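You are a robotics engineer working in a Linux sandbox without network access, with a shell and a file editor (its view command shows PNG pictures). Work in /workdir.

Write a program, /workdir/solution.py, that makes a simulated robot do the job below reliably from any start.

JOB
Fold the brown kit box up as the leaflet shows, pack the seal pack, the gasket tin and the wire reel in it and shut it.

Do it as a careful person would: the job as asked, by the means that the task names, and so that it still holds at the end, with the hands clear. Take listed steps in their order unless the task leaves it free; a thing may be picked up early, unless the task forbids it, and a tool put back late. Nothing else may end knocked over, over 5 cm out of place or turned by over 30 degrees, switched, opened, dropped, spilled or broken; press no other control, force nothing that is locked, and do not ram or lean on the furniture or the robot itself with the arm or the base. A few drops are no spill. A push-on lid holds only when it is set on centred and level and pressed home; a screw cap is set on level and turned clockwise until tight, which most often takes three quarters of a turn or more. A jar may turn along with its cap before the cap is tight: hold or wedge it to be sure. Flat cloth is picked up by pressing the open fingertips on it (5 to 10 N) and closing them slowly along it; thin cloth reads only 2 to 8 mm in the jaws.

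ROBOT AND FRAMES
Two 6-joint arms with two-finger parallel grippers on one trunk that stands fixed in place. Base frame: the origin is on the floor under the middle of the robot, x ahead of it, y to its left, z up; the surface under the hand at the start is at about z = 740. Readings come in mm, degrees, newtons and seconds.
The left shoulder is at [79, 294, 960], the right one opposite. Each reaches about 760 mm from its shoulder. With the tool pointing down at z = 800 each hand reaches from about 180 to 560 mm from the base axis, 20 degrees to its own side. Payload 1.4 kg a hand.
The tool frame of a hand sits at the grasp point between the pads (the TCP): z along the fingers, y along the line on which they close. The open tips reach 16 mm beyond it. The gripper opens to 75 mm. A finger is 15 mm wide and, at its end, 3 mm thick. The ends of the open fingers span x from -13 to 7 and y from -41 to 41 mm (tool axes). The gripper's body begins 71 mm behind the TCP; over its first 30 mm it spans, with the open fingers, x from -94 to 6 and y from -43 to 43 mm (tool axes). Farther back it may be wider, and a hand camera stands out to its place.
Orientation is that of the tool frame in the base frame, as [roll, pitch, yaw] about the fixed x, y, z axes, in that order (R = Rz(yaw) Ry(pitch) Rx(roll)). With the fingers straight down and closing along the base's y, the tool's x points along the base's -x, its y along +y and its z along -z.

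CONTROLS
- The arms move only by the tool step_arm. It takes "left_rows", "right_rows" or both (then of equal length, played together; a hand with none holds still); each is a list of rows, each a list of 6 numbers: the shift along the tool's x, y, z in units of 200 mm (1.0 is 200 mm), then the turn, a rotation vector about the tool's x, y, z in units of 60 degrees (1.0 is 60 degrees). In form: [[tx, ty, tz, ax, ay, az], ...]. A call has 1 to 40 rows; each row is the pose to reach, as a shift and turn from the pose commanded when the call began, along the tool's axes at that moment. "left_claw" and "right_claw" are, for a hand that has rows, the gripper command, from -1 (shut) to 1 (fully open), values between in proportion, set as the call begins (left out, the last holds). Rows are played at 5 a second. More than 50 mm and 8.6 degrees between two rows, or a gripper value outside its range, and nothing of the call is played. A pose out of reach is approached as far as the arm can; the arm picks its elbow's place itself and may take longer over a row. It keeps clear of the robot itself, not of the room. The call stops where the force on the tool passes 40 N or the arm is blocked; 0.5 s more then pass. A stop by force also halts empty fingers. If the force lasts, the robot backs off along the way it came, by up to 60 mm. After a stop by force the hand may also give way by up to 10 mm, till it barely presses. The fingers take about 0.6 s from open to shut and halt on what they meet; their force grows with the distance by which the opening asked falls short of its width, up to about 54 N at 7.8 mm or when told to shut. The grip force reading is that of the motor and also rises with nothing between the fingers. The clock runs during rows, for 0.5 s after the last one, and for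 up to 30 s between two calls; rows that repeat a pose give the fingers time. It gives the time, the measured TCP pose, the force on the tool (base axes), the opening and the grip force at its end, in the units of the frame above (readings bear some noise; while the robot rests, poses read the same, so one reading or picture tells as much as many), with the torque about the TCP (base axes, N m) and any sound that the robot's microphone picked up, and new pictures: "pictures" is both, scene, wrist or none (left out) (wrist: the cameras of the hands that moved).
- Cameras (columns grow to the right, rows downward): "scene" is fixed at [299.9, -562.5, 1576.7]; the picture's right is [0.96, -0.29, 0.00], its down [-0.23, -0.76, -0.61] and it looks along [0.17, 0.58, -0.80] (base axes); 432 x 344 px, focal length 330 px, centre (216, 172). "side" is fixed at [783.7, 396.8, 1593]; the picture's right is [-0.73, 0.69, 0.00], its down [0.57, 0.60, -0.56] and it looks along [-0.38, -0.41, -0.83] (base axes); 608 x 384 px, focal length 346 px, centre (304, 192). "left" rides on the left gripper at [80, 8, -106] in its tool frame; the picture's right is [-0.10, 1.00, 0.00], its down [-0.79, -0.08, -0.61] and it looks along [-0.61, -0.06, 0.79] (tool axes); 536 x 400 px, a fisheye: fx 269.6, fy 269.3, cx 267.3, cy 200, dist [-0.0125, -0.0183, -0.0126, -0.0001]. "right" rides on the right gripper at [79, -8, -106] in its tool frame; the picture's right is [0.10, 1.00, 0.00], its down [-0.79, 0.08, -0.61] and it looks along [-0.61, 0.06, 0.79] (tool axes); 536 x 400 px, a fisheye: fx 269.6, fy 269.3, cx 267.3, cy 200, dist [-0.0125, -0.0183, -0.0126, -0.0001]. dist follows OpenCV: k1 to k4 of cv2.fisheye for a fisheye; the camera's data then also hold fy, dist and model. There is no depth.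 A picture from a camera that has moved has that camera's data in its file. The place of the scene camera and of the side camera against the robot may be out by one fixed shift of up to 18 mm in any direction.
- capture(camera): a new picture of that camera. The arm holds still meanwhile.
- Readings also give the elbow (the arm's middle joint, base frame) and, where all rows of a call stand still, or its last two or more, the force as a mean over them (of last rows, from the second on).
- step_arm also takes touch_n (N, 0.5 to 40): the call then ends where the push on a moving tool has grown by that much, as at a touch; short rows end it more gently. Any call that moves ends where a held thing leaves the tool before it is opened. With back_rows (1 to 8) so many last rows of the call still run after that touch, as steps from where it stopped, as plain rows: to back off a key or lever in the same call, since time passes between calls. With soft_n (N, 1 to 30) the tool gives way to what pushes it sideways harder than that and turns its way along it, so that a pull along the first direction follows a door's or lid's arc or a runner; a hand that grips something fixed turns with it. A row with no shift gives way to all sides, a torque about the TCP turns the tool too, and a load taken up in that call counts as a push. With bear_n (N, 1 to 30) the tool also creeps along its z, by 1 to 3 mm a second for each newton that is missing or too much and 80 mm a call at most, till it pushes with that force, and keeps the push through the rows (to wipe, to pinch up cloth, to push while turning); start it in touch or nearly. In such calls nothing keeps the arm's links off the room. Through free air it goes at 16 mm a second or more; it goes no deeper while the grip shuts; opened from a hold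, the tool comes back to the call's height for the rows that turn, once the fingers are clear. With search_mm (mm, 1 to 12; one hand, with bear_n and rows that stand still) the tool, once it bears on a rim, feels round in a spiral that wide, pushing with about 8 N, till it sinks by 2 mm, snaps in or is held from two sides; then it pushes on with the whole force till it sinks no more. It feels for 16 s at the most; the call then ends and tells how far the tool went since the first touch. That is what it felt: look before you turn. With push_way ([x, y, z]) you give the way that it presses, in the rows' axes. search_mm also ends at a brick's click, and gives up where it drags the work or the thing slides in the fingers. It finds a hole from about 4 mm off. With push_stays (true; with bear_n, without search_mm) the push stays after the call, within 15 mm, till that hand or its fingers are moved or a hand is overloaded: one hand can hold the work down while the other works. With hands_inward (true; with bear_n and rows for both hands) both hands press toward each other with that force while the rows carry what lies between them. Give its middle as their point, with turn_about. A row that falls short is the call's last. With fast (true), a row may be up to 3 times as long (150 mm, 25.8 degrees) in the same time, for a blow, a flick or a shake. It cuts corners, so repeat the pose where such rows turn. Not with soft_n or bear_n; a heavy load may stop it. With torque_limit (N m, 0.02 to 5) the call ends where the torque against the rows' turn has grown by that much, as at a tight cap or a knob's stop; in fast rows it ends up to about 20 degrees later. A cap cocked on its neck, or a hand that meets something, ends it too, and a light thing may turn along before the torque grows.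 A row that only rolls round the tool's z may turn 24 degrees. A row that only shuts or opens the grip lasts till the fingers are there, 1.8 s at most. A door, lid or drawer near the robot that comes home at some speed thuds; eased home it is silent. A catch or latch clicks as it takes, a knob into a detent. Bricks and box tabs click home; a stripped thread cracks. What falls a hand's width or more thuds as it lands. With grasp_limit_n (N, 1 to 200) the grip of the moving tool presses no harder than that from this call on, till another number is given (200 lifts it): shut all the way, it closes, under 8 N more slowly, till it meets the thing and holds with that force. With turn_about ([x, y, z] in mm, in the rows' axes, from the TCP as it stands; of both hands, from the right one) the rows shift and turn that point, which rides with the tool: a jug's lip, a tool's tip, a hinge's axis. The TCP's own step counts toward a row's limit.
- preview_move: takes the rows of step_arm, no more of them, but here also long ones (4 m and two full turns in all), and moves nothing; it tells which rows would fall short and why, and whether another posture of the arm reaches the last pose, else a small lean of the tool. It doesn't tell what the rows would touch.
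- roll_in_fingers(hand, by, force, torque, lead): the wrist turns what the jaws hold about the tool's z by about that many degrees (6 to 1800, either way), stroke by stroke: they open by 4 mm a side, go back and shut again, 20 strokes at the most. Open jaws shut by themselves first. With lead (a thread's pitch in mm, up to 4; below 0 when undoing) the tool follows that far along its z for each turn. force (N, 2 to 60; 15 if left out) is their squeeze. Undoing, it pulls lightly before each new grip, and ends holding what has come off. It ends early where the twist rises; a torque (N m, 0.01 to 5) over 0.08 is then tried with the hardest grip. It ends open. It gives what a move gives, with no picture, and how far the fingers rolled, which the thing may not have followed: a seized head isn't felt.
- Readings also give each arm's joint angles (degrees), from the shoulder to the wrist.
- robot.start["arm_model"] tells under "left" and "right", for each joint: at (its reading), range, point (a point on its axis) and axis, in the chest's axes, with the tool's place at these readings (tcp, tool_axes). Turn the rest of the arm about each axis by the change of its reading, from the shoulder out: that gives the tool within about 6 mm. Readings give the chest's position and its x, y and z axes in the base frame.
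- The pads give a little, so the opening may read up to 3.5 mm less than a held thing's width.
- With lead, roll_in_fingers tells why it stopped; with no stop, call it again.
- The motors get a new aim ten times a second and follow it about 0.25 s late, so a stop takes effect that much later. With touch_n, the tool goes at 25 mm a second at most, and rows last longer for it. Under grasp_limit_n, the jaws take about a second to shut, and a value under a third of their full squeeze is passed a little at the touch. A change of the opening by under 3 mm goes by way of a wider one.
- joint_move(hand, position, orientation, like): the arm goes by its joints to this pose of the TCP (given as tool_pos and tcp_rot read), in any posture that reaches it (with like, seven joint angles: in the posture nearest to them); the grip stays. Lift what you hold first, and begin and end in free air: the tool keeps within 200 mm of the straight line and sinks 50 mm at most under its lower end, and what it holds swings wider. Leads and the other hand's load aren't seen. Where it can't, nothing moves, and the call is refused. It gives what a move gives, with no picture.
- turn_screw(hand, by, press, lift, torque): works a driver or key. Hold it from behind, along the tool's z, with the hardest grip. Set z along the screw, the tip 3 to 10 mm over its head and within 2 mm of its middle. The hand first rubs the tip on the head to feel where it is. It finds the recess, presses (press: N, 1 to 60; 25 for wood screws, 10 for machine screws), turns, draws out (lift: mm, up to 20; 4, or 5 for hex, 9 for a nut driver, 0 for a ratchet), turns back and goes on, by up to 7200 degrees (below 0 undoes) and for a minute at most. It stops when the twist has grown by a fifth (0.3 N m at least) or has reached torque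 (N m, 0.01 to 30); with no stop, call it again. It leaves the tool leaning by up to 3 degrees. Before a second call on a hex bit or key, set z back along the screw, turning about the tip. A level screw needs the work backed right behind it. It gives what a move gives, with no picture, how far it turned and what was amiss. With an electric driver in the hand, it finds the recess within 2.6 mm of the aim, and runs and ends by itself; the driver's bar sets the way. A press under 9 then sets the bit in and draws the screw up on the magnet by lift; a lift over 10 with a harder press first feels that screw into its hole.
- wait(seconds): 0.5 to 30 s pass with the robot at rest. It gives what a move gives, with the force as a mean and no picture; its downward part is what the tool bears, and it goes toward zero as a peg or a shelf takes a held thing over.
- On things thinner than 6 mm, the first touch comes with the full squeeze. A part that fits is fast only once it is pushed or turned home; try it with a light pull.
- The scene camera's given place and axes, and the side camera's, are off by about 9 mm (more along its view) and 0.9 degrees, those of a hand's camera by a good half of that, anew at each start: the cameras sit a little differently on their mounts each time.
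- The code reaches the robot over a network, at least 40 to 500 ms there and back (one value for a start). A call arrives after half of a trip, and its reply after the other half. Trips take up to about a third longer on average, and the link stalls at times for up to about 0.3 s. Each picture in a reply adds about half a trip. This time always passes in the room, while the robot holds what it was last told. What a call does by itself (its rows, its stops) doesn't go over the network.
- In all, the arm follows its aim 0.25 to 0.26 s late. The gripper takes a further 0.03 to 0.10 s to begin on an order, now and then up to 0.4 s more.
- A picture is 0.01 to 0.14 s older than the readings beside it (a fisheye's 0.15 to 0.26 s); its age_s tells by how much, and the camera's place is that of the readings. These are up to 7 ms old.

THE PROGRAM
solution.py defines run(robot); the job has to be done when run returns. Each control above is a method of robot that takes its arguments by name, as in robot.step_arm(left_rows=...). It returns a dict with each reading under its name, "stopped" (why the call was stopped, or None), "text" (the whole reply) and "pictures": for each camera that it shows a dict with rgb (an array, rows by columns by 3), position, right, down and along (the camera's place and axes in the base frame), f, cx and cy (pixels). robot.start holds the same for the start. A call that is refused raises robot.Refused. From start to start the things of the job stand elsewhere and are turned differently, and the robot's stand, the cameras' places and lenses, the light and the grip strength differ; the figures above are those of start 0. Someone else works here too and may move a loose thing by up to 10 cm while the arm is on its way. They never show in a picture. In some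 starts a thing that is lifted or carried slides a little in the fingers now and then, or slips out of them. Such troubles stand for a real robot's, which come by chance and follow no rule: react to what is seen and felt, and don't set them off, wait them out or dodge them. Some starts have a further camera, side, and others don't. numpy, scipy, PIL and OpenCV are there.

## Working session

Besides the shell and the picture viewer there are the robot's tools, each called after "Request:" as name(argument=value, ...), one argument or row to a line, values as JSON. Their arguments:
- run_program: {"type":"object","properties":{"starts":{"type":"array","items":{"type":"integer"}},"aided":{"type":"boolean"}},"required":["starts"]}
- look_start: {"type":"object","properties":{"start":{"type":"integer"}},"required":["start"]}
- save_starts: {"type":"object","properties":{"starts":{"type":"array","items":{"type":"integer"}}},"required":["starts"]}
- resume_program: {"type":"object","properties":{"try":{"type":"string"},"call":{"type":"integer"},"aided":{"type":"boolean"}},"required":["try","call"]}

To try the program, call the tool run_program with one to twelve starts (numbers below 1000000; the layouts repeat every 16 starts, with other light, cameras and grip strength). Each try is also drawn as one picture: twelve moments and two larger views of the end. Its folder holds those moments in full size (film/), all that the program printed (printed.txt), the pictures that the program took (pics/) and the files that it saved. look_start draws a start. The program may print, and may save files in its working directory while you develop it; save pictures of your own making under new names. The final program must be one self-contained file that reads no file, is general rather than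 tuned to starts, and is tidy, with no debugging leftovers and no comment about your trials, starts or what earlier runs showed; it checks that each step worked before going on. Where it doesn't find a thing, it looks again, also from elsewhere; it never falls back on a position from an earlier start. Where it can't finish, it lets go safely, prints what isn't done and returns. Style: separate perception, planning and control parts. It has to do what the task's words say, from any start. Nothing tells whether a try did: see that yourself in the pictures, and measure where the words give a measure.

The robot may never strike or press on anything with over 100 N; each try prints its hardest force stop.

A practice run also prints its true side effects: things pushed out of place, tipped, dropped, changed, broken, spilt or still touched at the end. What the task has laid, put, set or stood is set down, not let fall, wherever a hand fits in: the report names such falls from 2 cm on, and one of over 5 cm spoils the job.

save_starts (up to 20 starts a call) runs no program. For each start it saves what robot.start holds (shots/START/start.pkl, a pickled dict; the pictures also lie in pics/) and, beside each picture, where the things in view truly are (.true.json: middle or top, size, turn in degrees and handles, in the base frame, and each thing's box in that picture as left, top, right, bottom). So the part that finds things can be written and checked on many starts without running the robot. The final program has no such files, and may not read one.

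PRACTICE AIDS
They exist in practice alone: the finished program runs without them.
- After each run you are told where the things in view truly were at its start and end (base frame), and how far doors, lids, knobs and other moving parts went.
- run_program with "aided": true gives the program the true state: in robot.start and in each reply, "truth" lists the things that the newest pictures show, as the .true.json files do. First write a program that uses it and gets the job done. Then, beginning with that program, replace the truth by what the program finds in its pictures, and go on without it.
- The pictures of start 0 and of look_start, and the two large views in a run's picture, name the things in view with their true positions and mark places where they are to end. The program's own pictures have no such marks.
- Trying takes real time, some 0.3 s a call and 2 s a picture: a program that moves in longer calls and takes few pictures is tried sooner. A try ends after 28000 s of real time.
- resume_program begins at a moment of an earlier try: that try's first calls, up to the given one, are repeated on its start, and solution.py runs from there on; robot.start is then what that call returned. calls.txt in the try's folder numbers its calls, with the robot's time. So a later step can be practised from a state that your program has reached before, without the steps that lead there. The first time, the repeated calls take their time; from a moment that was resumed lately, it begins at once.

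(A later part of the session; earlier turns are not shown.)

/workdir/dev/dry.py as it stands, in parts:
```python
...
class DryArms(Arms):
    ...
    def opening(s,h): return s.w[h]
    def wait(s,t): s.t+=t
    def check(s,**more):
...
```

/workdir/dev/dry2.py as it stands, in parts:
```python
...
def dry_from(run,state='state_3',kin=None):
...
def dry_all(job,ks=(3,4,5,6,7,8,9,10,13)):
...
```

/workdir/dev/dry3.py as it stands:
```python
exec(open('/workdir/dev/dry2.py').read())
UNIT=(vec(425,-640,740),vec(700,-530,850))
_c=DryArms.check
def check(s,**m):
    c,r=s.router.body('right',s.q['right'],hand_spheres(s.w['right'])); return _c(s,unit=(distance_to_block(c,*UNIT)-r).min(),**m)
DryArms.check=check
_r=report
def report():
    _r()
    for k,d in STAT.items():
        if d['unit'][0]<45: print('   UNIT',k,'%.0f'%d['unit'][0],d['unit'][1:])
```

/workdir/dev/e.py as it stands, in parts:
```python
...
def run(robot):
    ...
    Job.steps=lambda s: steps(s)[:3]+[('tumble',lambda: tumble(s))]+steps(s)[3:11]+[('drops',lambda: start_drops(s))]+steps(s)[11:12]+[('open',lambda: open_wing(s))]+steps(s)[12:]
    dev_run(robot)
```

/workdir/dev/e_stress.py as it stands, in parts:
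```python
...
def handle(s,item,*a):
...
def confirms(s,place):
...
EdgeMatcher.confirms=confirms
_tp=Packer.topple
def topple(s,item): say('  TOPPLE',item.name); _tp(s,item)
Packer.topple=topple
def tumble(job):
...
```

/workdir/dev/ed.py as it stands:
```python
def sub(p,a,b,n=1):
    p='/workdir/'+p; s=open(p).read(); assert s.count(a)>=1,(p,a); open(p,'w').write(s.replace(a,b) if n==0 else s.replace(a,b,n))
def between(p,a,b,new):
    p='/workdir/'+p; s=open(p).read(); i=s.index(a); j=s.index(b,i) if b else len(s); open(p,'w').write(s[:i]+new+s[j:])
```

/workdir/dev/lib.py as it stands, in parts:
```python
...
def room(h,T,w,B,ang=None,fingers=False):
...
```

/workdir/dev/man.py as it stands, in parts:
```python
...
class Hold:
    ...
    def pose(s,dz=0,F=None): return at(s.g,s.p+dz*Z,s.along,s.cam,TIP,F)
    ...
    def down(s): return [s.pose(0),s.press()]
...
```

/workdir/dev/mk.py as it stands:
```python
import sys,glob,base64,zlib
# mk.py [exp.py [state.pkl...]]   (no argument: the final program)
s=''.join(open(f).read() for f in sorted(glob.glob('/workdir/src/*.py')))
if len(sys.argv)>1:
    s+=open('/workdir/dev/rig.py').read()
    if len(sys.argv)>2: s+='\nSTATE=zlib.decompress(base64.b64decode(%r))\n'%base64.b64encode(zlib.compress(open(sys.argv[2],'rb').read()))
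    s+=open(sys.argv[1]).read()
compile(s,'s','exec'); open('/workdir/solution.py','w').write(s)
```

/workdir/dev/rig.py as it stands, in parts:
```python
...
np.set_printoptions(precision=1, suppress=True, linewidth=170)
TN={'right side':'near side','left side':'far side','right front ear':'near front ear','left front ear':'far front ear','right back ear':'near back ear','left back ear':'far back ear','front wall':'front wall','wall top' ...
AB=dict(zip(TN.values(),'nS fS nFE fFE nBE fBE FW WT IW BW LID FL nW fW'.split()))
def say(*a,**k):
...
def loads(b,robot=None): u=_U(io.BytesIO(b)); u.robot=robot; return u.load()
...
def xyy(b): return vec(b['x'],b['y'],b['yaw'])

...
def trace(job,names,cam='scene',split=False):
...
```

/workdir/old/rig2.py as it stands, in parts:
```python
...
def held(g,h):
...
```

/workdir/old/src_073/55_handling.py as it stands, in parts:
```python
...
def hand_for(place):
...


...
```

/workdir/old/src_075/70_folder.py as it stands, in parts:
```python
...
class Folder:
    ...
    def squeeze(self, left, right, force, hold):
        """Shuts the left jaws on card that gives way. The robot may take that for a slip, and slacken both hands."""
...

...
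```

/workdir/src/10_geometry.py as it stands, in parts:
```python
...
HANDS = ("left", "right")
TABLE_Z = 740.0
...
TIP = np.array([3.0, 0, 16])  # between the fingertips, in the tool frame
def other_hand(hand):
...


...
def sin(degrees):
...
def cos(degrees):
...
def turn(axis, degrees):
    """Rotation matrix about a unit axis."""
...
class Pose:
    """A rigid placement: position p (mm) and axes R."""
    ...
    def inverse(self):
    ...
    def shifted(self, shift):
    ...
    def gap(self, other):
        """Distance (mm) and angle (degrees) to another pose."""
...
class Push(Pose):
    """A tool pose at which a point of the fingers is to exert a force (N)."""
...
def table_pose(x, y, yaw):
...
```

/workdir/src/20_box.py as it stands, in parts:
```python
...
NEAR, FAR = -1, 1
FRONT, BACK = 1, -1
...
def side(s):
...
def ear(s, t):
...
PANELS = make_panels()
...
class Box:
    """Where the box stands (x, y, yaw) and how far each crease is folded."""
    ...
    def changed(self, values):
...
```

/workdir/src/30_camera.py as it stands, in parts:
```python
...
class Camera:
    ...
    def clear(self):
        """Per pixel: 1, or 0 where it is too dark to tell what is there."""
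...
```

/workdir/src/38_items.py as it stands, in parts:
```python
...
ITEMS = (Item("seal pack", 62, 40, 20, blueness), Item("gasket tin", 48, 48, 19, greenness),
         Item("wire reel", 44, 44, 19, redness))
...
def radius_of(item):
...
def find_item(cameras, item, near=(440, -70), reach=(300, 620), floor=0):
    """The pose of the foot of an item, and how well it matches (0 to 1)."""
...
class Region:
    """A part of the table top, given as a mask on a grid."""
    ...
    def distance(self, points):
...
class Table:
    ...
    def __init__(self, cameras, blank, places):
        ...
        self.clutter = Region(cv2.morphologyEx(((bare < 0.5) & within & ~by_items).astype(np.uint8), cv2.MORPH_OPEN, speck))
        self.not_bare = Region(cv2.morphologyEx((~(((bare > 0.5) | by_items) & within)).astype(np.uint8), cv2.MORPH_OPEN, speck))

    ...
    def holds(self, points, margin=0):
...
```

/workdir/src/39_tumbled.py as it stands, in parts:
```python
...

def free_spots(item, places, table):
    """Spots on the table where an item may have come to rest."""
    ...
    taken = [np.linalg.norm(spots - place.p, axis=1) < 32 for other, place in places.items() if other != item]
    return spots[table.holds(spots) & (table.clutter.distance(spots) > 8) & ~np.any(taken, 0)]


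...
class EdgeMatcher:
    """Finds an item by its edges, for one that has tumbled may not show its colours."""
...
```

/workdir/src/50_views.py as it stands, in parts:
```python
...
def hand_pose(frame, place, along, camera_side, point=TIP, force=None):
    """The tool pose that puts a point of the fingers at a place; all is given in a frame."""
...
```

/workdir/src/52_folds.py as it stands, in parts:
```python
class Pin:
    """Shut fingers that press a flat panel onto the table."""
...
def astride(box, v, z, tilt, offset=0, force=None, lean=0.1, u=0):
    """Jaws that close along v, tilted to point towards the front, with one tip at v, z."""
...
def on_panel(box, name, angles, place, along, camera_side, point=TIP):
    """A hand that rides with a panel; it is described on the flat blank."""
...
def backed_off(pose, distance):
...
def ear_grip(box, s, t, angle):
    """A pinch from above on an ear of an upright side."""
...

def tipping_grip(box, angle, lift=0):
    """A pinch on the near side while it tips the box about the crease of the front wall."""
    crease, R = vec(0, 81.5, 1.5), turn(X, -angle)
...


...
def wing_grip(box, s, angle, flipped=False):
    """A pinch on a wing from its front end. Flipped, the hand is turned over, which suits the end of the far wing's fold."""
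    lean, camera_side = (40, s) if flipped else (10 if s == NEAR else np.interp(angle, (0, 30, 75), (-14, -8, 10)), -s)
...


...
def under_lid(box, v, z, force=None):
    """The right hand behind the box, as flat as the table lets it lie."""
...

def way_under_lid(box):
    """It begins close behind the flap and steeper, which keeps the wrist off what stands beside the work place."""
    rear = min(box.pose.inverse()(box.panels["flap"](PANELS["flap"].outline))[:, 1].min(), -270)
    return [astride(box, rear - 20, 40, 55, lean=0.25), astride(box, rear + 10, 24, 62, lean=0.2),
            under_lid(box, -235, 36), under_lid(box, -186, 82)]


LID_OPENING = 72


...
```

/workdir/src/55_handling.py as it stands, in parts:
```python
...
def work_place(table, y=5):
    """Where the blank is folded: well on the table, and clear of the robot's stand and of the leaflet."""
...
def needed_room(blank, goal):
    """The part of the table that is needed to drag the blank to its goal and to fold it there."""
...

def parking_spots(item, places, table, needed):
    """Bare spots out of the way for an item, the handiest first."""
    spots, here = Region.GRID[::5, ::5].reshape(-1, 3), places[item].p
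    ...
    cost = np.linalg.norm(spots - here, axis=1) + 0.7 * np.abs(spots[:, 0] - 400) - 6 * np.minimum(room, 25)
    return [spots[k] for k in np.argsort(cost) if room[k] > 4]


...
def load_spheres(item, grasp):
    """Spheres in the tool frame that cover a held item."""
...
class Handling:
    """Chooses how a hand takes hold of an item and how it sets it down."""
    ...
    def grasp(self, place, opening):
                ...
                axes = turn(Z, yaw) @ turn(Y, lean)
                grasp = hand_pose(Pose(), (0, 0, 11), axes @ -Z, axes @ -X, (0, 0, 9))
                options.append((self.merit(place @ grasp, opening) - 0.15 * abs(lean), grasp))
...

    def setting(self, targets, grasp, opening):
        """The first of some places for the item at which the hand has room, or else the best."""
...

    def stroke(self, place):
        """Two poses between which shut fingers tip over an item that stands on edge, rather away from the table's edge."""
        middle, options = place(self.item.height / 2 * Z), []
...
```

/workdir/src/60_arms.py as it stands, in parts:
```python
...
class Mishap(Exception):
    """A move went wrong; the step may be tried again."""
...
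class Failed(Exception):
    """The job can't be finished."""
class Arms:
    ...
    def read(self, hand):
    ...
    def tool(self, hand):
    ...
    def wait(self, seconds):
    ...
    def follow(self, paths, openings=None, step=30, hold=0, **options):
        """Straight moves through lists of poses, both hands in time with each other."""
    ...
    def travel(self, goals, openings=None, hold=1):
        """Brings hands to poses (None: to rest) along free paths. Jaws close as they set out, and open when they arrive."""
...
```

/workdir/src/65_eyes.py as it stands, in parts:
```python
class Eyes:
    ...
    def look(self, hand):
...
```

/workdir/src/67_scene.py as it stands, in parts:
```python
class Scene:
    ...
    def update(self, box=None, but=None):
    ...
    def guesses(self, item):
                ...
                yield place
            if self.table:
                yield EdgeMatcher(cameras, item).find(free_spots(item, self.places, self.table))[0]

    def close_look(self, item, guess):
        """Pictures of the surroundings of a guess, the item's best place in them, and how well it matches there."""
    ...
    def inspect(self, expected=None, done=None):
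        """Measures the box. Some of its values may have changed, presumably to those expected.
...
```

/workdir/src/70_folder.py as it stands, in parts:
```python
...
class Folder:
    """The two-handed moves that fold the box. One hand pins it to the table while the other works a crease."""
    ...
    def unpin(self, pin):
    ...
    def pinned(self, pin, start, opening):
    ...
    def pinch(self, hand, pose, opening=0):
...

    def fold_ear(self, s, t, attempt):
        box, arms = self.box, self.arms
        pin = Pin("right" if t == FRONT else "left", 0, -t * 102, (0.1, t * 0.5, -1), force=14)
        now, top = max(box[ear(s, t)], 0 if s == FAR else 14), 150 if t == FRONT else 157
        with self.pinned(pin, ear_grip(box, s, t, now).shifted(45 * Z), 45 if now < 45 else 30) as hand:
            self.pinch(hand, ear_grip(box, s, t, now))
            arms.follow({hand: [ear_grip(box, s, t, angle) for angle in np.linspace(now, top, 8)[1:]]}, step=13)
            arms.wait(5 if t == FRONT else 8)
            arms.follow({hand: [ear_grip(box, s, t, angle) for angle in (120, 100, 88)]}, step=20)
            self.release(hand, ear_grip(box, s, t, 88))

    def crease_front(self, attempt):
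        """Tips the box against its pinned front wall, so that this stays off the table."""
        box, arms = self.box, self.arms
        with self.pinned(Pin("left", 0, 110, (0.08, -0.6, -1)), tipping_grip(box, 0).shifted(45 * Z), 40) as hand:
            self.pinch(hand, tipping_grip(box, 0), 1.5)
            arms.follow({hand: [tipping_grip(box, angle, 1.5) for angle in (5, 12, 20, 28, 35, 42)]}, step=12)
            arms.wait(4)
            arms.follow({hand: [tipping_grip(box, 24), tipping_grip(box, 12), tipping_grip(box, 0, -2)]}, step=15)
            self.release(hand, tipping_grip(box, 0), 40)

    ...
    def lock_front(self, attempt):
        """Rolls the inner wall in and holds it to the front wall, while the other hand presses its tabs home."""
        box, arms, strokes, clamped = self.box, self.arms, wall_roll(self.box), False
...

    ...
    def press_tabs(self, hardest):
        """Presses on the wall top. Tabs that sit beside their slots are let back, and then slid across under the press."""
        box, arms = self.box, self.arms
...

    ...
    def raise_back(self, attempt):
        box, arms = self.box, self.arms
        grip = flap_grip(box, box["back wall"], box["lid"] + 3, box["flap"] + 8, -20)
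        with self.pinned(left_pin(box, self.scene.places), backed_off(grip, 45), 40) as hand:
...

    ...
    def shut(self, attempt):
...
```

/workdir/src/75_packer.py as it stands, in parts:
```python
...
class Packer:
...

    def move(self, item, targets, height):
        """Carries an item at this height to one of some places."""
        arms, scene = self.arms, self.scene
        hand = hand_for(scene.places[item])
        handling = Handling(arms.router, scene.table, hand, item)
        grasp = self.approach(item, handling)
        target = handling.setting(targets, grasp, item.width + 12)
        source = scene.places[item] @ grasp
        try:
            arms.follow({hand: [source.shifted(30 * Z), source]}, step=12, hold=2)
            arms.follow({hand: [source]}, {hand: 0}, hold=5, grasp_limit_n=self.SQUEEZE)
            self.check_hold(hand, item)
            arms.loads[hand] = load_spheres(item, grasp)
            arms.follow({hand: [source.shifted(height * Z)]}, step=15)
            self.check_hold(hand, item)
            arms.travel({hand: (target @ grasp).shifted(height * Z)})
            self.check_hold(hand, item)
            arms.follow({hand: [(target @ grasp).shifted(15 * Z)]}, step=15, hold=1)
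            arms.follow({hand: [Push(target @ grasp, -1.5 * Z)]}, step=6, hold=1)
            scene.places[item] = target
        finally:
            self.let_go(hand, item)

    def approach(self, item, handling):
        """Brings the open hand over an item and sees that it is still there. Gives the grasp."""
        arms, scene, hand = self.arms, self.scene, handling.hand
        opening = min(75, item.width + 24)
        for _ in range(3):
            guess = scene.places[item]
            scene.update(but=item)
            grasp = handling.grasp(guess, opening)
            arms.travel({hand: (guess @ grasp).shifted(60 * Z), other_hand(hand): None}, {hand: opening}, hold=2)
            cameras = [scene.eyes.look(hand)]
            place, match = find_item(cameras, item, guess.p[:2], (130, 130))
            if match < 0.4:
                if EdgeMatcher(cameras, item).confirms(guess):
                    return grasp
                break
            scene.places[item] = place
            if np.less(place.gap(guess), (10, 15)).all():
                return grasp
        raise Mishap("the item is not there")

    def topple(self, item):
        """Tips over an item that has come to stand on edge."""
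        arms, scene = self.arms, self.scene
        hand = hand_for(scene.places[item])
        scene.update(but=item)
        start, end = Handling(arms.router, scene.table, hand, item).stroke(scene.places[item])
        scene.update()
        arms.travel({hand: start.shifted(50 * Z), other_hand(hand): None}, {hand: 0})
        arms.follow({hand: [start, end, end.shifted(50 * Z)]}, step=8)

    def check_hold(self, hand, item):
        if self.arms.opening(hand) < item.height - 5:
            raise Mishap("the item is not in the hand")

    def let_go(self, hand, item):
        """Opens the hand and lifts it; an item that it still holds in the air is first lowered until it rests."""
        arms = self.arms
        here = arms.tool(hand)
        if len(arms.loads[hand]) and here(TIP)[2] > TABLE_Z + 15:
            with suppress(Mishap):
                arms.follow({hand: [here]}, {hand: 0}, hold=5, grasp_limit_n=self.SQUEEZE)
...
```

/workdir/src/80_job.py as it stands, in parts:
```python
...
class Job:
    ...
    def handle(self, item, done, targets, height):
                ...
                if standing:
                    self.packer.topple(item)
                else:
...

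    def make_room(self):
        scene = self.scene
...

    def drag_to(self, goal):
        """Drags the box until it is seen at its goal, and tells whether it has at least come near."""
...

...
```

```bash
cd /workdir && cat > /tmp/e2.py <<'EOF'
exec(open('/workdir/dev/ed.py').read())
sub('src/52_folds.py','def tipping_grip(','''def back_wall_pin(s):
    """A pin on the back wall that leaves the right hand room at one of the ears beside it."""
    if s == FAR:
        return Pin("left", -50, -114, (0.2, -0.45, -1), Y, 7)
    return Pin("left", 20, -117, (0.1, -0.62, -1), turn(Z, -30) @ -X, 7)


def tipping_grip(''')
between('src/70_folder.py','    def fold_ear(','    def crease_front(','''    def fold_ear(self, s, t, attempt):
        """The back wall may stand a little off the table, so it is first held down until the ear has got over its edge."""
        box, arms, grip = self.box, self.arms, partial(ear_grip, self.box, s, t)
        pin = Pin("right" if t == FRONT else "left", 0, -t * 102, (0.1, t * 0.5, -1), force=14)
        hand, now = pin.other, max(box[ear(s, t)], 0 if s == FAR else 14)
        first_pin = back_wall_pin(s) if t == BACK and now < 18 else pin
        self.pin(first_pin, grip(now).shifted(45 * Z), 45 if now < 45 else 30)
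        self.pinch(hand, grip(now))
        if first_pin is not pin:
            now += 16
            arms.follow({hand: [grip(now)]}, step=8, hold=1)
            self.unpin(first_pin)
            self.pin(pin)
        arms.follow({hand: [grip(angle) for angle in np.linspace(now, 150 if t == FRONT else 157, 8)[1:]]}, step=13)
        arms.wait(5 if t == FRONT else 8)
        arms.follow({hand: [grip(angle) for angle in (120, 100, 88)]}, step=20)
        self.release(hand, grip(88))
        self.unpin(pin)

''')
between('src/52_folds.py','def way_under_lid(','LID_OPENING =','''def way_under_lid(box):
    """It begins close behind the flap, steeper and square to the robot, which keeps the wrist off what stands beside it."""
    square = box.changed({"yaw": box["yaw"] / 3})
    rear = min(square.pose.inverse()(box.panels["flap"](PANELS["flap"].outline))[:, 1].min(), -270)
    return [astride(square, rear - 20, 40, 55, lean=0.25), astride(square, rear + 10, 24, 62, lean=0.2),
            under_lid(square, -235, 36), under_lid(box, -186, 82)]


''')
# items
sub('src/38_items.py','''        self.not_bare = Region(cv2.morphologyEx((~(((bare > 0.5) | by_items) & within)).astype(np.uint8), cv2.MORPH_OPEN, speck))''',
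'''        usable = ((bare > 0.5) | by_items | ~open_table) & within
        self.not_bare = Region(cv2.morphologyEx((~usable).astype(np.uint8), cv2.MORPH_OPEN, speck))''')
sub('src/39_tumbled.py','spots[table.holds(spots) & (table.clutter.distance(spots) > 8) & ~np.any(taken, 0)]','spots[(table.not_bare.distance(spots) > 4) & ~np.any(taken, 0)]')
sub('src/39_tumbled.py','def free_spots(','''def standing_shape(item, place):
    """An item that stands on edge, described as a tall and thin one that does not; and the place of that."""
    (x, y, z), face = place(item.height / 2 * Z), place.R[:, 2]
    height = 2 * (z - TABLE_Z)
    return (item._replace(length=item.height, width=item.length + item.width - height, height=height),
            table_pose(x, y, math.degrees(math.atan2(face[1], face[0]))))


def free_spots(''')
sub('src/67_scene.py','''        if self.table:
            spots = free_spots(item, self.places, self.table)
            found.append(''','''        if self.table:
            spots = free_spots(item, self.places, self.table)
            found = [(place, match) for place, match in found if self.table.clutter.distance(place.p) > 8]
            found.append(''')
sub('src/55_handling.py','''def parking_spots(item, places, table, needed):
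    """Bare spots out of the way for an item, the handiest first."""''','''def parking_places(item, places, table, needed):
    """Places for an item on the bare table and out of the way, the handiest first."""''')
sub('src/55_handling.py','''    return [spots[k] for k in np.argsort(cost) if room[k] > 4]
''','''    spots = [spots[k] for k in np.argsort(cost) if room[k] > 4]
    return [Pose(spot, turn(Z, yaw)) for spot in spots[:12:4] for yaw in (0, 40, -40, 90, -90)]


def tipped(shape, place, angle):
    """The pose of a standing shape that is tipped so far over that it rests on one edge."""
    rise = shape.height * cos(angle) + shape.length * abs(sin(angle))
    return place @ Pose(rise / 2 * Z, turn(Y, angle)) @ Pose(-shape.height / 2 * Z)
''')
sub('src/55_handling.py','hand_pose(Pose(), (0, 0, 11), axes','hand_pose(Pose(), (0, 0, self.item.height / 2 + 1.3), axes')
between('src/55_handling.py','\n    def stroke(',None,'')
between('src/75_packer.py','    def move(','    def approach(','''    def move(self, item, targets, height):
        """Carries an item at this height to one of some places."""
        handling = self.handling(item, item)
        grasp = self.approach(item, handling)
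        self.carry(item, handling, grasp, self.scene.places[item], targets, height)

    def lay_flat(self, item, targets):
        """Takes an item that has come to stand on edge to one of some places, and tips it onto its face there."""
        shape, source = standing_shape(item, self.scene.places[item])
        handling = self.handling(item, shape)
        targets = [tipped(shape, target @ Pose(R=source.R), angle) for target in targets for angle in (55, -55)]
        self.carry(item, handling, self.hover(item, handling, source), source, targets, 72)

    def handling(self, item, shape):
        return Handling(self.arms.router, self.scene.table, hand_for(self.scene.places[item]), shape)

    def hover(self, item, handling, place):
        """Brings the open hand over an item, and gives the grasp."""
        hand, opening = handling.hand, min(75, handling.item.width + 24)
        self.scene.update(but=item)
        grasp = handling.grasp(place, opening)
        self.arms.travel({hand: (place @ grasp).shifted(60 * Z), other_hand(hand): None}, {hand: opening}, hold=2)
        return grasp

''')
between('src/75_packer.py','    def approach(',None,'''    def approach(self, item, handling):
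        """Hovers over an item until it is seen to lie under the hand, and gives the grasp."""
        for _ in range(3):
            guess = self.scene.places[item]
            grasp = self.hover(item, handling, guess)
            cameras = [self.scene.eyes.look(handling.hand)]
            place, match = find_item(cameras, item, guess.p[:2], (130, 130))
            if match < 0.4:
                if EdgeMatcher(cameras, item).confirms(guess):
                    return grasp
                break
            self.scene.places[item] = place
            if np.less(place.gap(guess), (10, 15)).all():
                return grasp
        raise Mishap("the item is not there")

    def carry(self, item, handling, grasp, source, targets, height):
        """Picks the item under the hand up and sets it down. After a mishap, it is put back if it is still held."""
        arms, hand, start = self.arms, handling.hand, source @ grasp
        end = handling.setting(targets, grasp, handling.item.width + 12) @ grasp
        try:
            arms.follow({hand: [start.shifted(30 * Z), start]}, step=12, hold=2)
            self.grip(hand, start)
            arms.loads[hand] = load_spheres(handling.item, grasp)
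            arms.follow({hand: [start.shifted(height * Z)]}, step=15)
            self.set_down(hand, end, height)
        except Mishap:
            if len(arms.loads[hand]):
                self.grip(hand, arms.tool(hand))
                self.set_down(hand, start, height)
            raise
        finally:
            self.scene.places[item] = table_pose(*arms.tool(hand)(TIP)[:2], 0)
            self.let_go(hand, handling.item.width)

    def check_hold(self, hand):
        if self.arms.opening(hand) < min(item.height for item in ITEMS) - 5:
            raise Mishap("the item is not in the hand")

    def grip(self, hand, pose):
        self.arms.follow({hand: [pose]}, {hand: 0}, hold=8, grasp_limit_n=self.SQUEEZE)
        self.check_hold(hand)

    def set_down(self, hand, pose, height):
        self.check_hold(hand)
        self.arms.travel({hand: pose.shifted(height * Z)})
        self.check_hold(hand)
        self.arms.follow({hand: [pose.shifted(15 * Z)]}, step=15, hold=1)
        self.arms.follow({hand: [Push(pose, -1.5 * Z)]}, step=6, hold=1)

    def let_go(self, hand, width):
        arms, here = self.arms, self.arms.tool(hand)
        arms.loads[hand] = np.zeros((0, 4))
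        self.scene.update()
        arms.follow({hand: [here]}, {hand: min(75, max(arms.opening(hand), width) + 12)}, hold=3, grasp_limit_n=200)
        arms.follow({hand: [backed_off(here, 25), backed_off(here, 25).shifted(50 * Z)]}, step=15)
''')
sub('src/80_job.py','self.packer.topple(item)','self.packer.lay_flat(item, self.parking(item))')
between('src/80_job.py','    def make_room(','    def drag_to(','''    def needed_room(self):
        return needed_room(self.scene.box, work_place(self.scene.table))

    def parking(self, item):
        found = parking_places(item, self.scene.places, self.scene.table, self.needed_room())
        if not found:
            raise Failed(f"there is no room for the {item.name}")
        return found

    def make_room(self):
        for item in ITEMS:
            self.handle(item, lambda place: self.needed_room().distance(place.p) > radius_of(item) - 4,
                        lambda: [spot @ Pose(R=self.scene.places[item].R) for spot in self.parking(item)], 35)

''')
sub('dev/e_stress.py','''_tp=Packer.topple
def topple(s,item): say('  TOPPLE',item.name); _tp(s,item)
Packer.topple=topple''','''_tp=Packer.lay_flat
def lay_flat(s,item,t): say('  TOPPLE',item.name); _tp(s,item,t)
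Packer.lay_flat=lay_flat''')
EOF
python3 /tmp/e2.py
cat > /tmp/t.py <<'EOF'
exec(open('/workdir/dev/dry3.py').read())
for run in ('074_start66','074_start70','074_start63','075_start78','074_start73'):
    print(run); dry_all(dry_from(run),(3,4,5,6) if 0 else (4,5))
for x,yaw in ((408,-14),(408,-7),(408,0),(430,14),(430,0)):
    job=dry_from('074_start66'); S=job.scene; STAT.clear()
    S.update(Box({'x':x,'y':15,'yaw':yaw,'near side':89,'far side':89,**{ear(s,t):90 for s in (1,-1) for t in (1,-1)},'front wall':90,'wall top':80,'inner wall':99,'back wall':6,'lid':22,'flap':52,'near wing':86,'far wing':86}))
    job.arms.travel(dict.fromkeys(HANDS)); STAT.clear()
    try: job.folder.shut(0)
    except Mishap as e: print(e)
    print(x,yaw); report()
EOF
python3 /tmp/t.py 2>&1 | tail -40
```

```text
074_start66
Traceback (most recent call last):
  File "/tmp/t.py", line 3, in <module>
    print(run); dry_all(dry_from(run),(3,4,5,6) if 0 else (4,5))
                ~~~~~~~^^^^^^^^^^^^^^^^^^^^^^^^^^^^^^^^^^^^^^^^^
  File "<string>", line 17, in dry_all
  File "/workdir/src/80_job.py", line 111, in fold_ears
    self.achieve(lambda box: box[ear(s, t)] > least, partial(self.folder.fold_ear, s, t), {ear(s, t): rest, side(s): 84})
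    ~~~~~~~~~~~~^^^^^^^^^^^^^^^^^^^^^^^^^^^^^^^^^^^^^^^^^^^^^^^^^^^^^^^^^^^^^^^^^^^^^^^^^^^^^^^^^^^^^^^^^^^^^^^^^^^^^^^^^
  File "/workdir/src/80_job.py", line 39, in achieve
    if not self.improve(done, move, expected, tries):
           ~~~~~~~~~~~~^^^^^^^^^^^^^^^^^^^^^^^^^^^^^
  File "/workdir/src/80_job.py", line 35, in improve
    self.attempt(done, move, expected, attempt)
    ~~~~~~~~~~~~^^^^^^^^^^^^^^^^^^^^^^^^^^^^^^^
  File "/workdir/src/80_job.py", line 25, in attempt
    move(attempt)
    ~~~~^^^^^^^^^
  File "/workdir/src/70_folder.py", line 135, in fold_ear
    self.pinch(hand, grip(now))
    ~~~~~~~~~~^^^^^^^^^^^^^^^^^
  File "/workdir/src/70_folder.py", line 45, in pinch
    self.arms.squeeze(hand, pose, 4, opening)
    ~~~~~~~~~~~~~~~~~^^^^^^^^^^^^^^^^^^^^^^^^
  File "/workdir/src/60_arms.py", line 85, in squeeze
    return self.play({name: commands[name] for name in hands}, {hand: opening}, 5, hold, options)
           ~~~~~~~~~^^^^^^^^^^^^^^^^^^^^^^^^^^^^^^^^^^^^^^^^^^^^^^^^^^^^^^^^^^^^^^^^^^^^^^^^^^^^^
  File "/workdir/src/60_arms.py", line 151, in play
    reply = self.call("step_arm", **arguments)
  File "/workdir/src/60_arms.py", line 34, in call
    reply = getattr(self.robot, control)(**arguments)
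            ~~~~~~~^^^^^^^^^^^^^^^^^^^^^
AttributeError: 'DryRobot' object has no attribute 'step_arm'
```

```bash
cd /workdir && sed -i 's/^    def wait(s,t): s.t+=t/    def wait(s,t): s.t+=t\n    def squeeze(s,h,p,hold,opening=0,**o): s.follow({h:[p]},{h:opening},**o)/' dev/dry.py && python3 /tmp/t.py 2>&1 | tail -40
```

```text
074_start66
   raise_side {'apart': '26@123:0'}
   fold_ear {'apart': '-14@140:t2/17'}
074_start70
   raise_side {'apart': '26@123:0'}
   ? {'apart': '30@0:t1/12'}
   fold_ear {'apart': '-18@140:t1/14'}
074_start63
   raise_side {'apart': '26@123:0', 'stand': '-7@120:0', 'trav': '-7@119:t11/12'}
   ? {'apart': '30@0:t1/13', 'stand': '7@0:t0/13'}
   fold_ear {'apart': '-12@140:t1/15', 'leaf': '5@135:0'}
075_start78
   raise_side {'apart': '26@123:0'}
   fold_ear {'apart': '-14@140:t1/17'}
074_start73
   raise_side {'apart': '26@123:0'}
   fold_ear {'apart': '-10@140:t1/16'}
  MISHAP ('the flap does not go in',) ['tuck_flap:322', 'shut:277', '<module>:8']
the flap does not go in
408 -14
   shut {'trav': '1@269:t7/17', 'jump': '-54@272:2'}
   UNIT shut 43 (269, 't16/17')
  MISHAP ('the flap does not go in',) ['tuck_flap:322', 'shut:277', '<module>:8']
the flap does not go in
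408 -7
  MISHAP ('the flap does not go in',) ['tuck_flap:322', 'shut:277', '<module>:8']
the flap does not go in
408 0
  MISHAP ('the flap does not go in',) ['tuck_flap:322', 'shut:277', '<module>:8']
the flap does not go in
430 14
   shut {'leaf': '-20@272:0'}
  MISHAP ('the flap does not go in',) ['tuck_flap:322', 'shut:277', '<module>:8']
the flap does not go in
430 0
```

```bash
cd /workdir && cat > /tmp/t2.py <<'EOF'
exec(open('/workdir/dev/dry3.py').read())
_c2=DryArms.check
ON=[0]
def check(s,**m):
    b=_c2(s,**m)
    if ON[0]:
        l,r=b['left'],b['right']; D=np.linalg.norm(l[0][:,None]-r[0],axis=-1)-l[1][:,None]-r[1]; i,j=np.unravel_index(D.argmin(),D.shape)
        if D.min()<40: print(KK[0],'apart %.0f'%D.min(),i,j,len(l[1]),B(s.tool('left')(TIP)).round(),'room %.0f'%s.router.room(l))
    return b
DryArms.check=check
job=dry_from('074_start70'); dry_all(job,(4,)); S=job.scene; B=S.box.pose.inverse(); print(xyy(S.box))
S.update(S.box.changed({ear(FAR,FRONT):85,ear(NEAR,FRONT):85,'lid':16,'flap':17})); ON[0]=1
print('far'); job.folder.fold_ear(FAR,BACK,0); ON[0]=0; S.inspect({ear(FAR,BACK):91}); ON[0]=1
print('near'); job.folder.fold_ear(NEAR,BACK,0)
EOF
python3 /tmp/t2.py | tail -50
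```

```text
   raise_side {'apart': '26@123:0'}
   ? {'apart': '30@0:t1/12'}
[424.9   8.5   3.5]
far
t12/22 apart 37 60 38 69 [-35.  -2.  72.] room 57
t13/22 apart 37 60 38 69 [-35. -29.  61.] room 53
t14/22 apart 39 60 53 69 [-37. -57.  51.] room 47
t21/22 apart 30 60 65 69 [ -50. -114.   28.] room 24
0 apart 31 60 65 69 [ -50. -114.    3.] room -1
0 apart 31 60 65 69 [ -50. -114.    3.] room -1
0 apart 36 60 64 69 [ -50. -114.    3.] room -1
0 apart 36 60 64 69 [ -50. -114.    3.] room -1
1 apart 25 60 64 69 [ -50. -114.   15.] room 11
2 apart -2 60 64 69 [ -50. -114.   48.] room 33
t0/14 apart -2 60 64 69 [ -50. -114.   48.] room 33
t1/14 apart -18 60 65 69 [ -50. -114.   73.] room 44
t2/14 apart -10 60 64 69 [-38. -89.  70.] room 53
t3/14 apart 4 60 63 69 [-28. -65.  68.] room 61
t4/14 apart 23 60 62 69 [-21. -41.  67.] room 63
t5/14 apart 19 38 2 69 [-14. -18.  66.] room 63
t6/14 apart 31 17 2 69 [-10.   4.  67.] room 63
near
t19/21 apart 37 6 42 69 [  21. -100.   38.] room 8
t20/21 apart 34 6 42 69 [  20. -117.   28.] room 11
0 apart 31 6 42 69 [  20. -117.    3.] room -2
0 apart 37 6 8 69 [  20. -117.    3.] room -2
0 apart 24 59 60 69 [  20. -117.    3.] room -2
0 apart 24 59 60 69 [  20. -117.    3.] room -2
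1 apart 22 6 5 69 [  20. -117.   15.] room 5
2 apart 9 3 60 69 [  20. -117.   48.] room 24
t0/17 apart 9 3 60 69 [  20. -117.   48.] room 24
t1/17 apart -6 6 60 69 [  20. -117.   73.] room 38
t2/17 apart 7 6 60 69 [  25. -100.   74.] room 26
t3/17 apart 22 6 60 69 [ 29. -82.  75.] room 19
t4/17 apart 37 6 60 69 [ 31. -65.  76.] room 23
```

```bash
cd /workdir && cat > /tmp/e3.py <<'EOF'
exec(open('/workdir/dev/ed.py').read())
between('src/52_folds.py','def ear_grip(','def tipping_grip(','''def ear_grip(box, s, t, angle, upright=86, height=22):
    """A pinch from above on an ear of an upright side."""
    reach, camera_side, leans = (44, t, (0.35, 0.3, 0.15)) if s == FAR else (27, -t, (0.1, -0.05, -0.1))
    return on_panel(box, ear(s, t), {side(s): upright, ear(s, t): angle}, (s * (86.5 + height), t * (78.2 + reach), 1.5),
                    (-s, -t * np.interp(angle, (0, 90, 140), leans), 0), camera_side * Y)


''')
between('src/70_folder.py','    def fold_ear(','    def crease_front(','''    def fold_ear(self, s, t, attempt):
        box, arms, grip = self.box, self.arms, partial(ear_grip, self.box, s, t)
        pin = Pin("right" if t == FRONT else "left", 0, -t * 102, (0.1, t * 0.5, -1), force=14)
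        now = max(box[ear(s, t)], 14 if s == NEAR else 10 if t == BACK else 0)
        with self.pinned(pin, grip(now).shifted(45 * Z), 48 if now < 45 else 30) as hand:
            if t == BACK and now < 20:
                self.ease_ear_in(hand, s, now)
            self.pinch(hand, grip(now))
            arms.follow({hand: [grip(angle) for angle in np.linspace(now, 150 if t == FRONT else 157, 8)[1:]]}, step=13)
            arms.wait(5 if t == FRONT else 8)
            arms.follow({hand: [grip(angle) for angle in (120, 100, 88)]}, step=20)
            self.release(hand, grip(88))

    def ease_ear_in(self, hand, s, angle):
        """The back wall may stand off the table and bar its ear. One fingertip presses it down while the other moves the ear."""
        deep = Push(ear_grip(self.box, s, BACK, angle, 92, 1.5), -4 * Z)
        self.arms.follow({hand: [ear_grip(self.box, s, BACK, angle), deep]}, step=12, hold=1)
        self.arms.squeeze(hand, deep, 3, 7)

''')
EOF
python3 /tmp/e3.py; python3 /tmp/t.py 2>&1 | head -16
```

```text
074_start66
   raise_side {'apart': '26@123:0'}
074_start70
   raise_side {'apart': '26@123:0'}
   ? {'apart': '30@0:t1/12'}
074_start63
   raise_side {'apart': '26@123:0', 'stand': '-7@120:0', 'trav': '-7@119:t11/12'}
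   ? {'apart': '30@0:t1/13', 'stand': '7@0:t0/13'}
   fold_ear {'leaf': '4@135:0'}
075_start78
   raise_side {'apart': '26@123:0'}
074_start73
   raise_side {'apart': '26@123:0'}
  MISHAP ('the flap does not go in',) ['tuck_flap:322', 'shut:277', '<module>:8']
the flap does not go in
408 -14
```

```bash
cd /workdir && sed -i 's/self.arms.squeeze(hand, deep, 3, 7)/self.arms.squeeze(hand, deep, 3, 9)/' src/70_folder.py && cp dev/e_stress.py dev/e.py && sed -i 's/    dev_run(robot)/    dev_run(robot,6)/' dev/e.py && cat >> dev/e.py <<'EOF'
_lh=lid_handle
def lid_handle(box,angle,push=0,lift=0,bend=0): return _lh(box,max(angle,5),push,lift,min(bend,45))
_ee=Folder.ease_ear_in
def ease(s,hand,sg,a):
    DIGITS[0]=1; trace(JOB[0],['back wall',ear(sg,BACK),side(sg)])
    try: _ee(s,hand,sg,a); s.arms.follow({hand:[]})
    finally: vars(s.arms).pop('follow',None)
Folder.ease_ear_in=ease
EOF
python3 dev/mk.py dev/e.py
```

```text
(no output)
```

Request:
run_program(
  starts=[78,86,75,84],
  aided=true,
)

```text
start 78: the program ran to its end; ended at 799 s after 334 calls; force stops 0; side effects: none; picture: runs/076_start78/film.png
truly, at the start (base frame, mm): brown kit box middle [472.0, -62.0, 741.0], turned 157.0 degrees; seal pack middle [557.0, 231.0, 750.0], turned -156.0 degrees; brown kit box inside top [471.0, -64.0, 743.0], turned 157.0 degrees; gasket tin middle [431.0, 256.0, 749.0], turned -124.0 degrees; wire reel middle [315.0, -420.0, 749.0], turned 131.0 degrees; diaphragm middle [370.0, 525.0, 751.0], turned -90.0 degrees; ring nut middle [325.0, 620.0, 748.0], turned -90.0 degrees; brown kit box right back ear middle [328.0, -116.0, 741.0], turned to 0.0 degrees (shut 90.0, open 0.0); brown kit box right lid wing middle [296.0,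 -217.0, 741.0], turned to 0.0 degrees (shut 90.0, open 0.0); scrap tray middle [430.0, 385.0, 752.0], turned -90.0 degrees; torn diaphragm middle [500.0, 525.0, 751.0], turned -90.0 degrees; brown kit box back wall middle [430.0, -160.0, 741.0], turned to -0.0 degrees (shut 90.0, open 0.0); brown kit box right side middle [369.0, -19.0, 741.0], turned to 0.0 degrees (shut 90.0, open 0.0); brown kit box lid middle [391.0, -253.0, 741.0], turned to 0.0 degrees (shut 90.0, open 0.0); brown kit box lid flap middle [353.0, -342.0, 741.0], turned to 0.0 degrees (shut 90.0, open 0.0); brown kit box left lid wing middle [482.0, -295.0, 741.0], turned to 0.0 degrees (shut 90.0, open 0.0)
truly, at the end (base frame, mm): brown kit box middle [427.0, 18.0, 742.0], turned 176.0 degrees; seal pack middle [556.0, 295.0, 750.0], turned -156.0 degrees; brown kit box inside top [427.0, 16.0, 743.0], turned 176.0 degrees; gasket tin middle [322.0, 309.0, 749.0], turned 36.0 degrees; wire reel middle [309.0, -420.0, 749.0], turned 166.0 degrees; brown kit box right front ear middle [371.0, 103.0, 770.0], turned to 83.5 degrees (shut 90.0, open 0.0); brown kit box right side middle [337.0, 24.0, 766.0], turned to 82.2 degrees (shut 90.0, open 0.0); brown kit box lid flap middle [408.0, -266.0, 821.0], turned to 12.8 degrees (shut 90.0, open 0.0); brown kit box right back ear middle [359.0, -58.0, 769.0], turned to 86.4 degrees (shut 90.0, open 0.0); brown kit box left front ear middle [493.0, 95.0, 770.0], turned to 84.4 degrees (shut 90.0, open 0.0); brown kit box front wall middle [434.0, 124.0, 742.0], turned to -0.0 degrees (shut 90.0, open 0.0); brown kit box left side middle [517.0, 12.0, 766.0], turned to 81.1 degrees (shut 90.0, open 0.0); brown kit box right lid wing middle [313.0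, -178.0, 778.0], turned to 0.0 degrees (shut 90.0, open 0.0); brown kit box wall top middle [435.0, 152.0, 742.0], turned to 0.9 degrees (shut 90.0, open 0.0); brown kit box left back ear middle [485.0, -65.0, 770.0], turned to 87.1 degrees (shut 90.0, open 0.0); brown kit box lid middle [414.0, -181.0, 776.0], turned to 23.1 degrees (shut 90.0, open 0.0)
truly, parts that move: brown kit box right back ear turns from 90 (shut) to 0 (open) degrees: 0 at the start, -5.7 to 152.9 on the way, 86.4 at the end; brown kit box right lid wing turns from 90 (shut) to 0 (open) degrees: 0 at the start, 0 to 0.1 on the way, 0 at the end; brown kit box back wall turns from 90 (shut) to 0 (open) degrees: -0 at the start, -0.1 to 17.3 on the way, 2.2 at the end; brown kit box right side turns from 90 (shut) to 0 (open) degrees: 0 at the start, 0 to 137.3 on the way, 82.2 at the end; brown kit box lid turns from 90 (shut) to 0 (open) degrees: 0 at the start, 0 to 85.5 on the way, 23.1 at the end; brown kit box lid flap turns from 90 (shut) to 0 (open) degrees: 0 at the start, -0.6 to 31.7 on the way, 12.8 at the end; brown kit box left lid wing turns from 90 (shut) to 0 (open) degrees: 0 at the start, 0 to 0.1 on the way, 0.1 at the end; brown kit box right front ear turns from 90 (shut) to 0 (open) degrees: -0 at the start, -5.7 to 143.4 on the way, 83.5 at the end
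reached 7

start 86: the program ran to its end; ended at 777 s after 342 calls; force stops 0; side effects: none; picture: runs/076_start86/film.png
truly, at the start (base frame, mm): brown kit box middle [422.0, -48.0, 741.0], turned -167.0 degrees; seal pack middle [295.0, 268.0, 750.0], turned -109.0 degrees; brown kit box inside top [423.0, -50.0, 743.0], turned -167.0 degrees; gasket tin middle [499.0, 295.0, 749.0], turned 12.0 degrees; wire reel middle [388.0, -380.0, 749.0], turned 29.0 degrees; brown kit box right side middle [314.0, -74.0, 741.0], turned to 0.0 degrees (shut 90.0, open 0.0); brown kit box right back ear middle [339.0, -177.0, 741.0], turned to 0.0 degrees (shut 90.0, open 0.0); brown kit box inner wall middle [385.0, 109.0, 741.0], turned to 0.0 degrees (shut 90.0, open 0.0); brown kit box wall top middle [391.0, 82.0, 741.0], turned to -0.0 degrees (shut 90.0, open 0.0); brown kit box back wall middle [447.0, -151.0, 741.0], turned to -0.0 degrees (shut 90.0, open 0.0); brown kit box right front ear middle [289.0, 31.0, 741.0], turned to -0.0 degrees (shut 90.0, open 0.0); brown kit box front wall middle [398.0, 55.0, 741.0], turned to -0.0 degrees (shut 90.0, open 0.0); brown kit box right lid wing middle [373.0, -276.0, 741.0], turned to 0.0 degrees (shut 90.0, open 0.0); brown kit box lid middle [471.0, -250.0, 741.0], turned to 0.0 degrees (shut 90.0, open 0.0); brown kit box left front ear middle [505.0, 82.0, 741.0], turned to -0.0 degrees (shut 90.0, open 0.0); brown kit box left side middle [530.0, -22.0, 741.0], turned to 0.0 degrees (shut 90.0, open 0.0)
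truly, at the end (base frame, mm): brown kit box middle [428.0, 16.0, 741.0], turned -177.0 degrees; seal pack middle [295.0, 268.0, 750.0], turned -109.0 degrees; brown kit box inside top [428.0, 14.0, 743.0], turned -177.0 degrees; gasket tin middle [504.0, 293.0, 749.0], turned 105.0 degrees; wire reel middle [385.0, -440.0, 749.0], turned -116.0 degrees; brown kit box right front ear middle [363.0, 93.0, 770.0], turned to 84.6 degrees (shut 90.0, open 0.0); brown kit box right side middle [338.0, 11.0, 766.0], turned to 81.8 degrees (shut 90.0, open 0.0); brown kit box left front ear middle [485.0, 100.0, 770.0], turned to 84.6 degrees (shut 90.0, open 0.0); brown kit box right back ear middle [370.0, -68.0, 770.0], turned to 86.4 degrees (shut 90.0, open 0.0); brown kit box front wall middle [423.0, 122.0, 742.0], turned to -0.0 degrees (shut 90.0, open 0.0); brown kit box left side middle [518.0, 21.0, 766.0], turned to 81.3 degrees (shut 90.0, open 0.0); brown kit box lid flap middle [444.0, -271.0, 814.0], turned to 12.6 degrees (shut 90.0, open 0.0); brown kit box wall top middle [421.0, 150.0, 742.0], turned to 1.4 degrees (shut 90.0, open 0.0); brown kit box right lid wing middle [338.0, -193.0, 773.0], turned to 0.0 degrees (shut 90.0, open 0.0); brown kit box left back ear middle [495.0, -60.0, 770.0], turned to 87.7 degrees (shut 90.0, open 0.0); brown kit box inner wall middle [420.0, 177.0, 742.0], turned to 0.1 degrees (shut 90.0, open 0.0)
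truly, parts that move: brown kit box right side turns from 90 (shut) to 0 (open) degrees: 0 at the start, 0 to 136.7 on the way, 81.8 at the end; brown kit box right back ear turns from 90 (shut) to 0 (open) degrees: 0 at the start, -4.5 to 153.1 on the way, 86.4 at the end; brown kit box inner wall turns from 90 (shut) to 0 (open) degrees: 0 at the start, 0 to 0.1 on the way, 0.1 at the end; brown kit box wall top turns from 90 (shut) to 0 (open) degrees: -0 at the start, -0 to 1.5 on the way, 1.4 at the end; brown kit box back wall turns from 90 (shut) to 0 (open) degrees: -0 at the start, -4.1 to 12.7 on the way, 0 at the end; brown kit box right front ear turns from 90 (shut) to 0 (open) degrees: -0 at the start, -4.5 to 145.3 on the way, 84.6 at the end; brown kit box front wall turns from 90 (shut) to 0 (open) degrees: -0 at the start, -1.7 to 2.1 on the way, -0 at the end; brown kit box right lid wing turns from 90 (shut) to 0 (open) degrees: 0 at the start, 0 to 0.1 on the way, 0 at the end
reached 7

start 75: the program ran to its end; ended at 871 s after 362 calls; force stops 0; side effects: none; picture: runs/076_start75/film.png
truly, at the start (base frame, mm): brown kit box middle [325.0, -53.0, 741.0], turned -160.0 degrees; seal pack middle [272.0, 235.0, 750.0], turned 14.0 degrees; brown kit box inside top [325.0, -54.0, 743.0], turned -160.0 degrees; gasket tin middle [443.0, 264.0, 749.0], turned -27.0 degrees; wire reel middle [350.0, -468.0, 749.0], turned 81.0 degrees; brown kit box inner wall middle [269.0, 99.0, 741.0], turned to 0.0 degrees (shut 90.0, open 0.0); brown kit box wall top middle [278.0, 73.0, 741.0], turned to -0.0 degrees (shut 90.0, open 0.0); brown kit box front wall middle [288.0, 47.0, 741.0], turned to -0.0 degrees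 (shut 90.0, open 0.0); brown kit box left front ear middle [392.0, 86.0, 741.0], turned to -0.0 degrees (shut 90.0, open 0.0); brown kit box right back ear middle [257.0, -190.0, 741.0], turned to 0.0 degrees (shut 90.0, open 0.0); brown kit box back wall middle [361.0, -153.0, 741.0], turned to -0.0 degrees (shut 90.0, open 0.0); brown kit box right side middle [220.0, -91.0, 741.0], turned to 0.0 degrees (shut 90.0, open 0.0); brown kit box right lid wing middle [302.0, -285.0, 741.0], turned to 0.0 degrees (shut 90.0, open 0.0); brown kit box lid middle [396.0, -247.0, 741.0], turned to 0.0 degrees (shut 90.0, open 0.0); brown kit box right front ear middle [183.0, 10.0, 741.0], turned to -0.0 degrees (shut 90.0, open 0.0); brown kit box left side middle [429.0, -15.0, 741.0], turned to 0.0 degrees (shut 90.0, open 0.0)
truly, at the end (base frame, mm): 
truly, parts that move: brown kit box inner wall turns from 90 (shut) to 0 (open) degrees: 0 at the start, 0 to 0.4 on the way, 0.4 at the end; brown kit box wall top turns from 90 (shut) to 0 (open) degrees: -0 at the start, -0.3 to 0.3 on the way, 0.3 at the end; brown kit box front wall turns from 90 (shut) to 0 (open) degrees: -0 at the start, -0.1 to 0.2 on the way, 0.2 at the end; brown kit box left front ear turns from 90 (shut) to 0 (open) degrees: -0 at the start, -0 to -0 on the way, -0 at the end; brown kit box right back ear turns from 90 (shut) to 0 (open) degrees: 0 at the start, 0 to 0.1 on the way, 0.1 at the end; brown kit box back wall turns from 90 (shut) to 0 (open) degrees: -0 at the start, -0 to -0 on the way, 0 at the end; brown kit box right side turns from 90 (shut) to 0 (open) degrees: 0 at the start, 0 to 0.1 on the way, 0.1 at the end; brown kit box right lid wing turns from 90 (shut) to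 0 (open) degrees: 0 at the start, 0 to 0.1 on the way, 0.1 at the end
reached 7

start 84: the program ran to its end; ended at 845 s after 341 calls; force stops 0; side effects: none; picture: runs/076_start84/film.png
truly, at the start (base frame, mm): brown kit box middle [385.0, 93.0, 741.0], turned -169.0 degrees; seal pack middle [265.0, 358.0, 750.0], turned 80.0 degrees; brown kit box inside top [385.0, 91.0, 743.0], turned -169.0 degrees; gasket tin middle [521.0, 286.0, 749.0], turned 124.0 degrees; wire reel middle [289.0, -296.0, 749.0], turned 158.0 degrees; brown kit box inner wall middle [355.0, 252.0, 741.0], turned to 0.0 degrees (shut 90.0, open 0.0); brown kit box wall top middle [360.0, 225.0, 741.0], turned to -0.0 degrees (shut 90.0, open 0.0); brown kit box front wall middle [365.0, 198.0, 741.0], turned to -0.0 degrees (shut 90.0, open 0.0); brown kit box right front ear middle [256.0, 178.0, 741.0], turned to -0.0 degrees (shut 90.0, open 0.0); brown kit box right back ear middle [295.0, -31.0, 741.0], turned to 0.0 degrees (shut 90.0, open 0.0); brown kit box right lid wing middle [325.0, -132.0, 741.0], turned to 0.0 degrees (shut 90.0, open 0.0); brown kit box left front ear middle [474.0, 219.0, 741.0], turned to -0.0 degrees (shut 90.0, open 0.0); brown kit box right side middle [276.0, 73.0, 741.0], turned to 0.0 degrees (shut 90.0, open 0.0); brown kit box back wall middle [405.0, -11.0, 741.0], turned to -0.0 degrees (shut 90.0, open 0.0); brown kit box lid middle [423.0, -111.0, 741.0], turned to 0.0 degrees (shut 90.0, open 0.0); brown kit box left side middle [494.0, 114.0, 741.0], turned to 0.0 degrees (shut 90.0, open 0.0)
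truly, at the end (base frame, mm): brown kit box middle [424.0, 43.0, 742.0], turned -179.0 degrees; seal pack middle [268.0, 359.0, 750.0], turned 80.0 degrees; brown kit box inside top [424.0, 41.0, 743.0], turned -179.0 degrees; gasket tin middle [494.0, 337.0, 749.0], turned 143.0 degrees; wire reel middle [309.0, -364.0, 749.0], turned 160.0 degrees; brown kit box left back ear middle [488.0, -36.0, 771.0], turned to 86.7 degrees (shut 90.0, open 0.0); brown kit box right front ear middle [362.0, 123.0, 770.0], turned to 85.5 degrees (shut 90.0, open 0.0); brown kit box lid middle [427.0, -159.0, 769.0], turned to 22.1 degrees (shut 90.0, open 0.0); brown kit box back wall middle [425.0, -63.0, 742.0], turned to -1.2 degrees (shut 90.0, open 0.0); brown kit box right back ear middle [362.0, -38.0, 770.0], turned to 86.7 degrees (shut 90.0, open 0.0); brown kit box left lid wing middle [528.0, -161.0, 770.0], turned to 0.2 degrees (shut 90.0, open 0.0); brown kit box wall top middle [422.0, 177.0, 742.0], turned to 1.4 degrees (shut 90.0, open 0.0); brown kit box inner wall middle [422.0, 204.0, 742.0], turned to 0.5 degrees (shut 90.0, open 0.0); brown kit box front wall middle [422.0, 149.0, 742.0], turned to 0.3 degrees (shut 90.0, open 0.0); brown kit box left side middle [514.0, 44.0, 766.0], turned to 81.1 degrees (shut 90.0, open 0.0); brown kit box right side middle [334.0, 42.0, 766.0], turned to 82.5 degrees (shut 90.0, open 0.0)
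truly, parts that move: brown kit box inner wall turns from 90 (shut) to 0 (open) degrees: 0 at the start, 0 to 0.6 on the way, 0.5 at the end; brown kit box wall top turns from 90 (shut) to 0 (open) degrees: -0 at the start, -0 to 1.6 on the way, 1.4 at the end; brown kit box front wall turns from 90 (shut) to 0 (open) degrees: -0 at the start, -1.7 to 2.2 on the way, 0.3 at the end; brown kit box right front ear turns from 90 (shut) to 0 (open) degrees: -0 at the start, -6.8 to 146.3 on the way, 85.5 at the end; brown kit box right back ear turns from 90 (shut) to 0 (open) degrees: 0 at the start, -6.8 to 153.3 on the way, 86.7 at the end; brown kit box right lid wing turns from 90 (shut) to 0 (open) degrees: 0 at the start, 0 to 0.2 on the way, 0.1 at the end; brown kit box left front ear turns from 90 (shut) to 0 (open) degrees: -0 at the start, -2.8 to 145.9 on the way, 85.2 at the end; brown kit box right side turns from 90 (shut) to 0 (open) degrees: 0 at the start, 0 to 137.8 on the way, 82.5 at the end
reached 7
```

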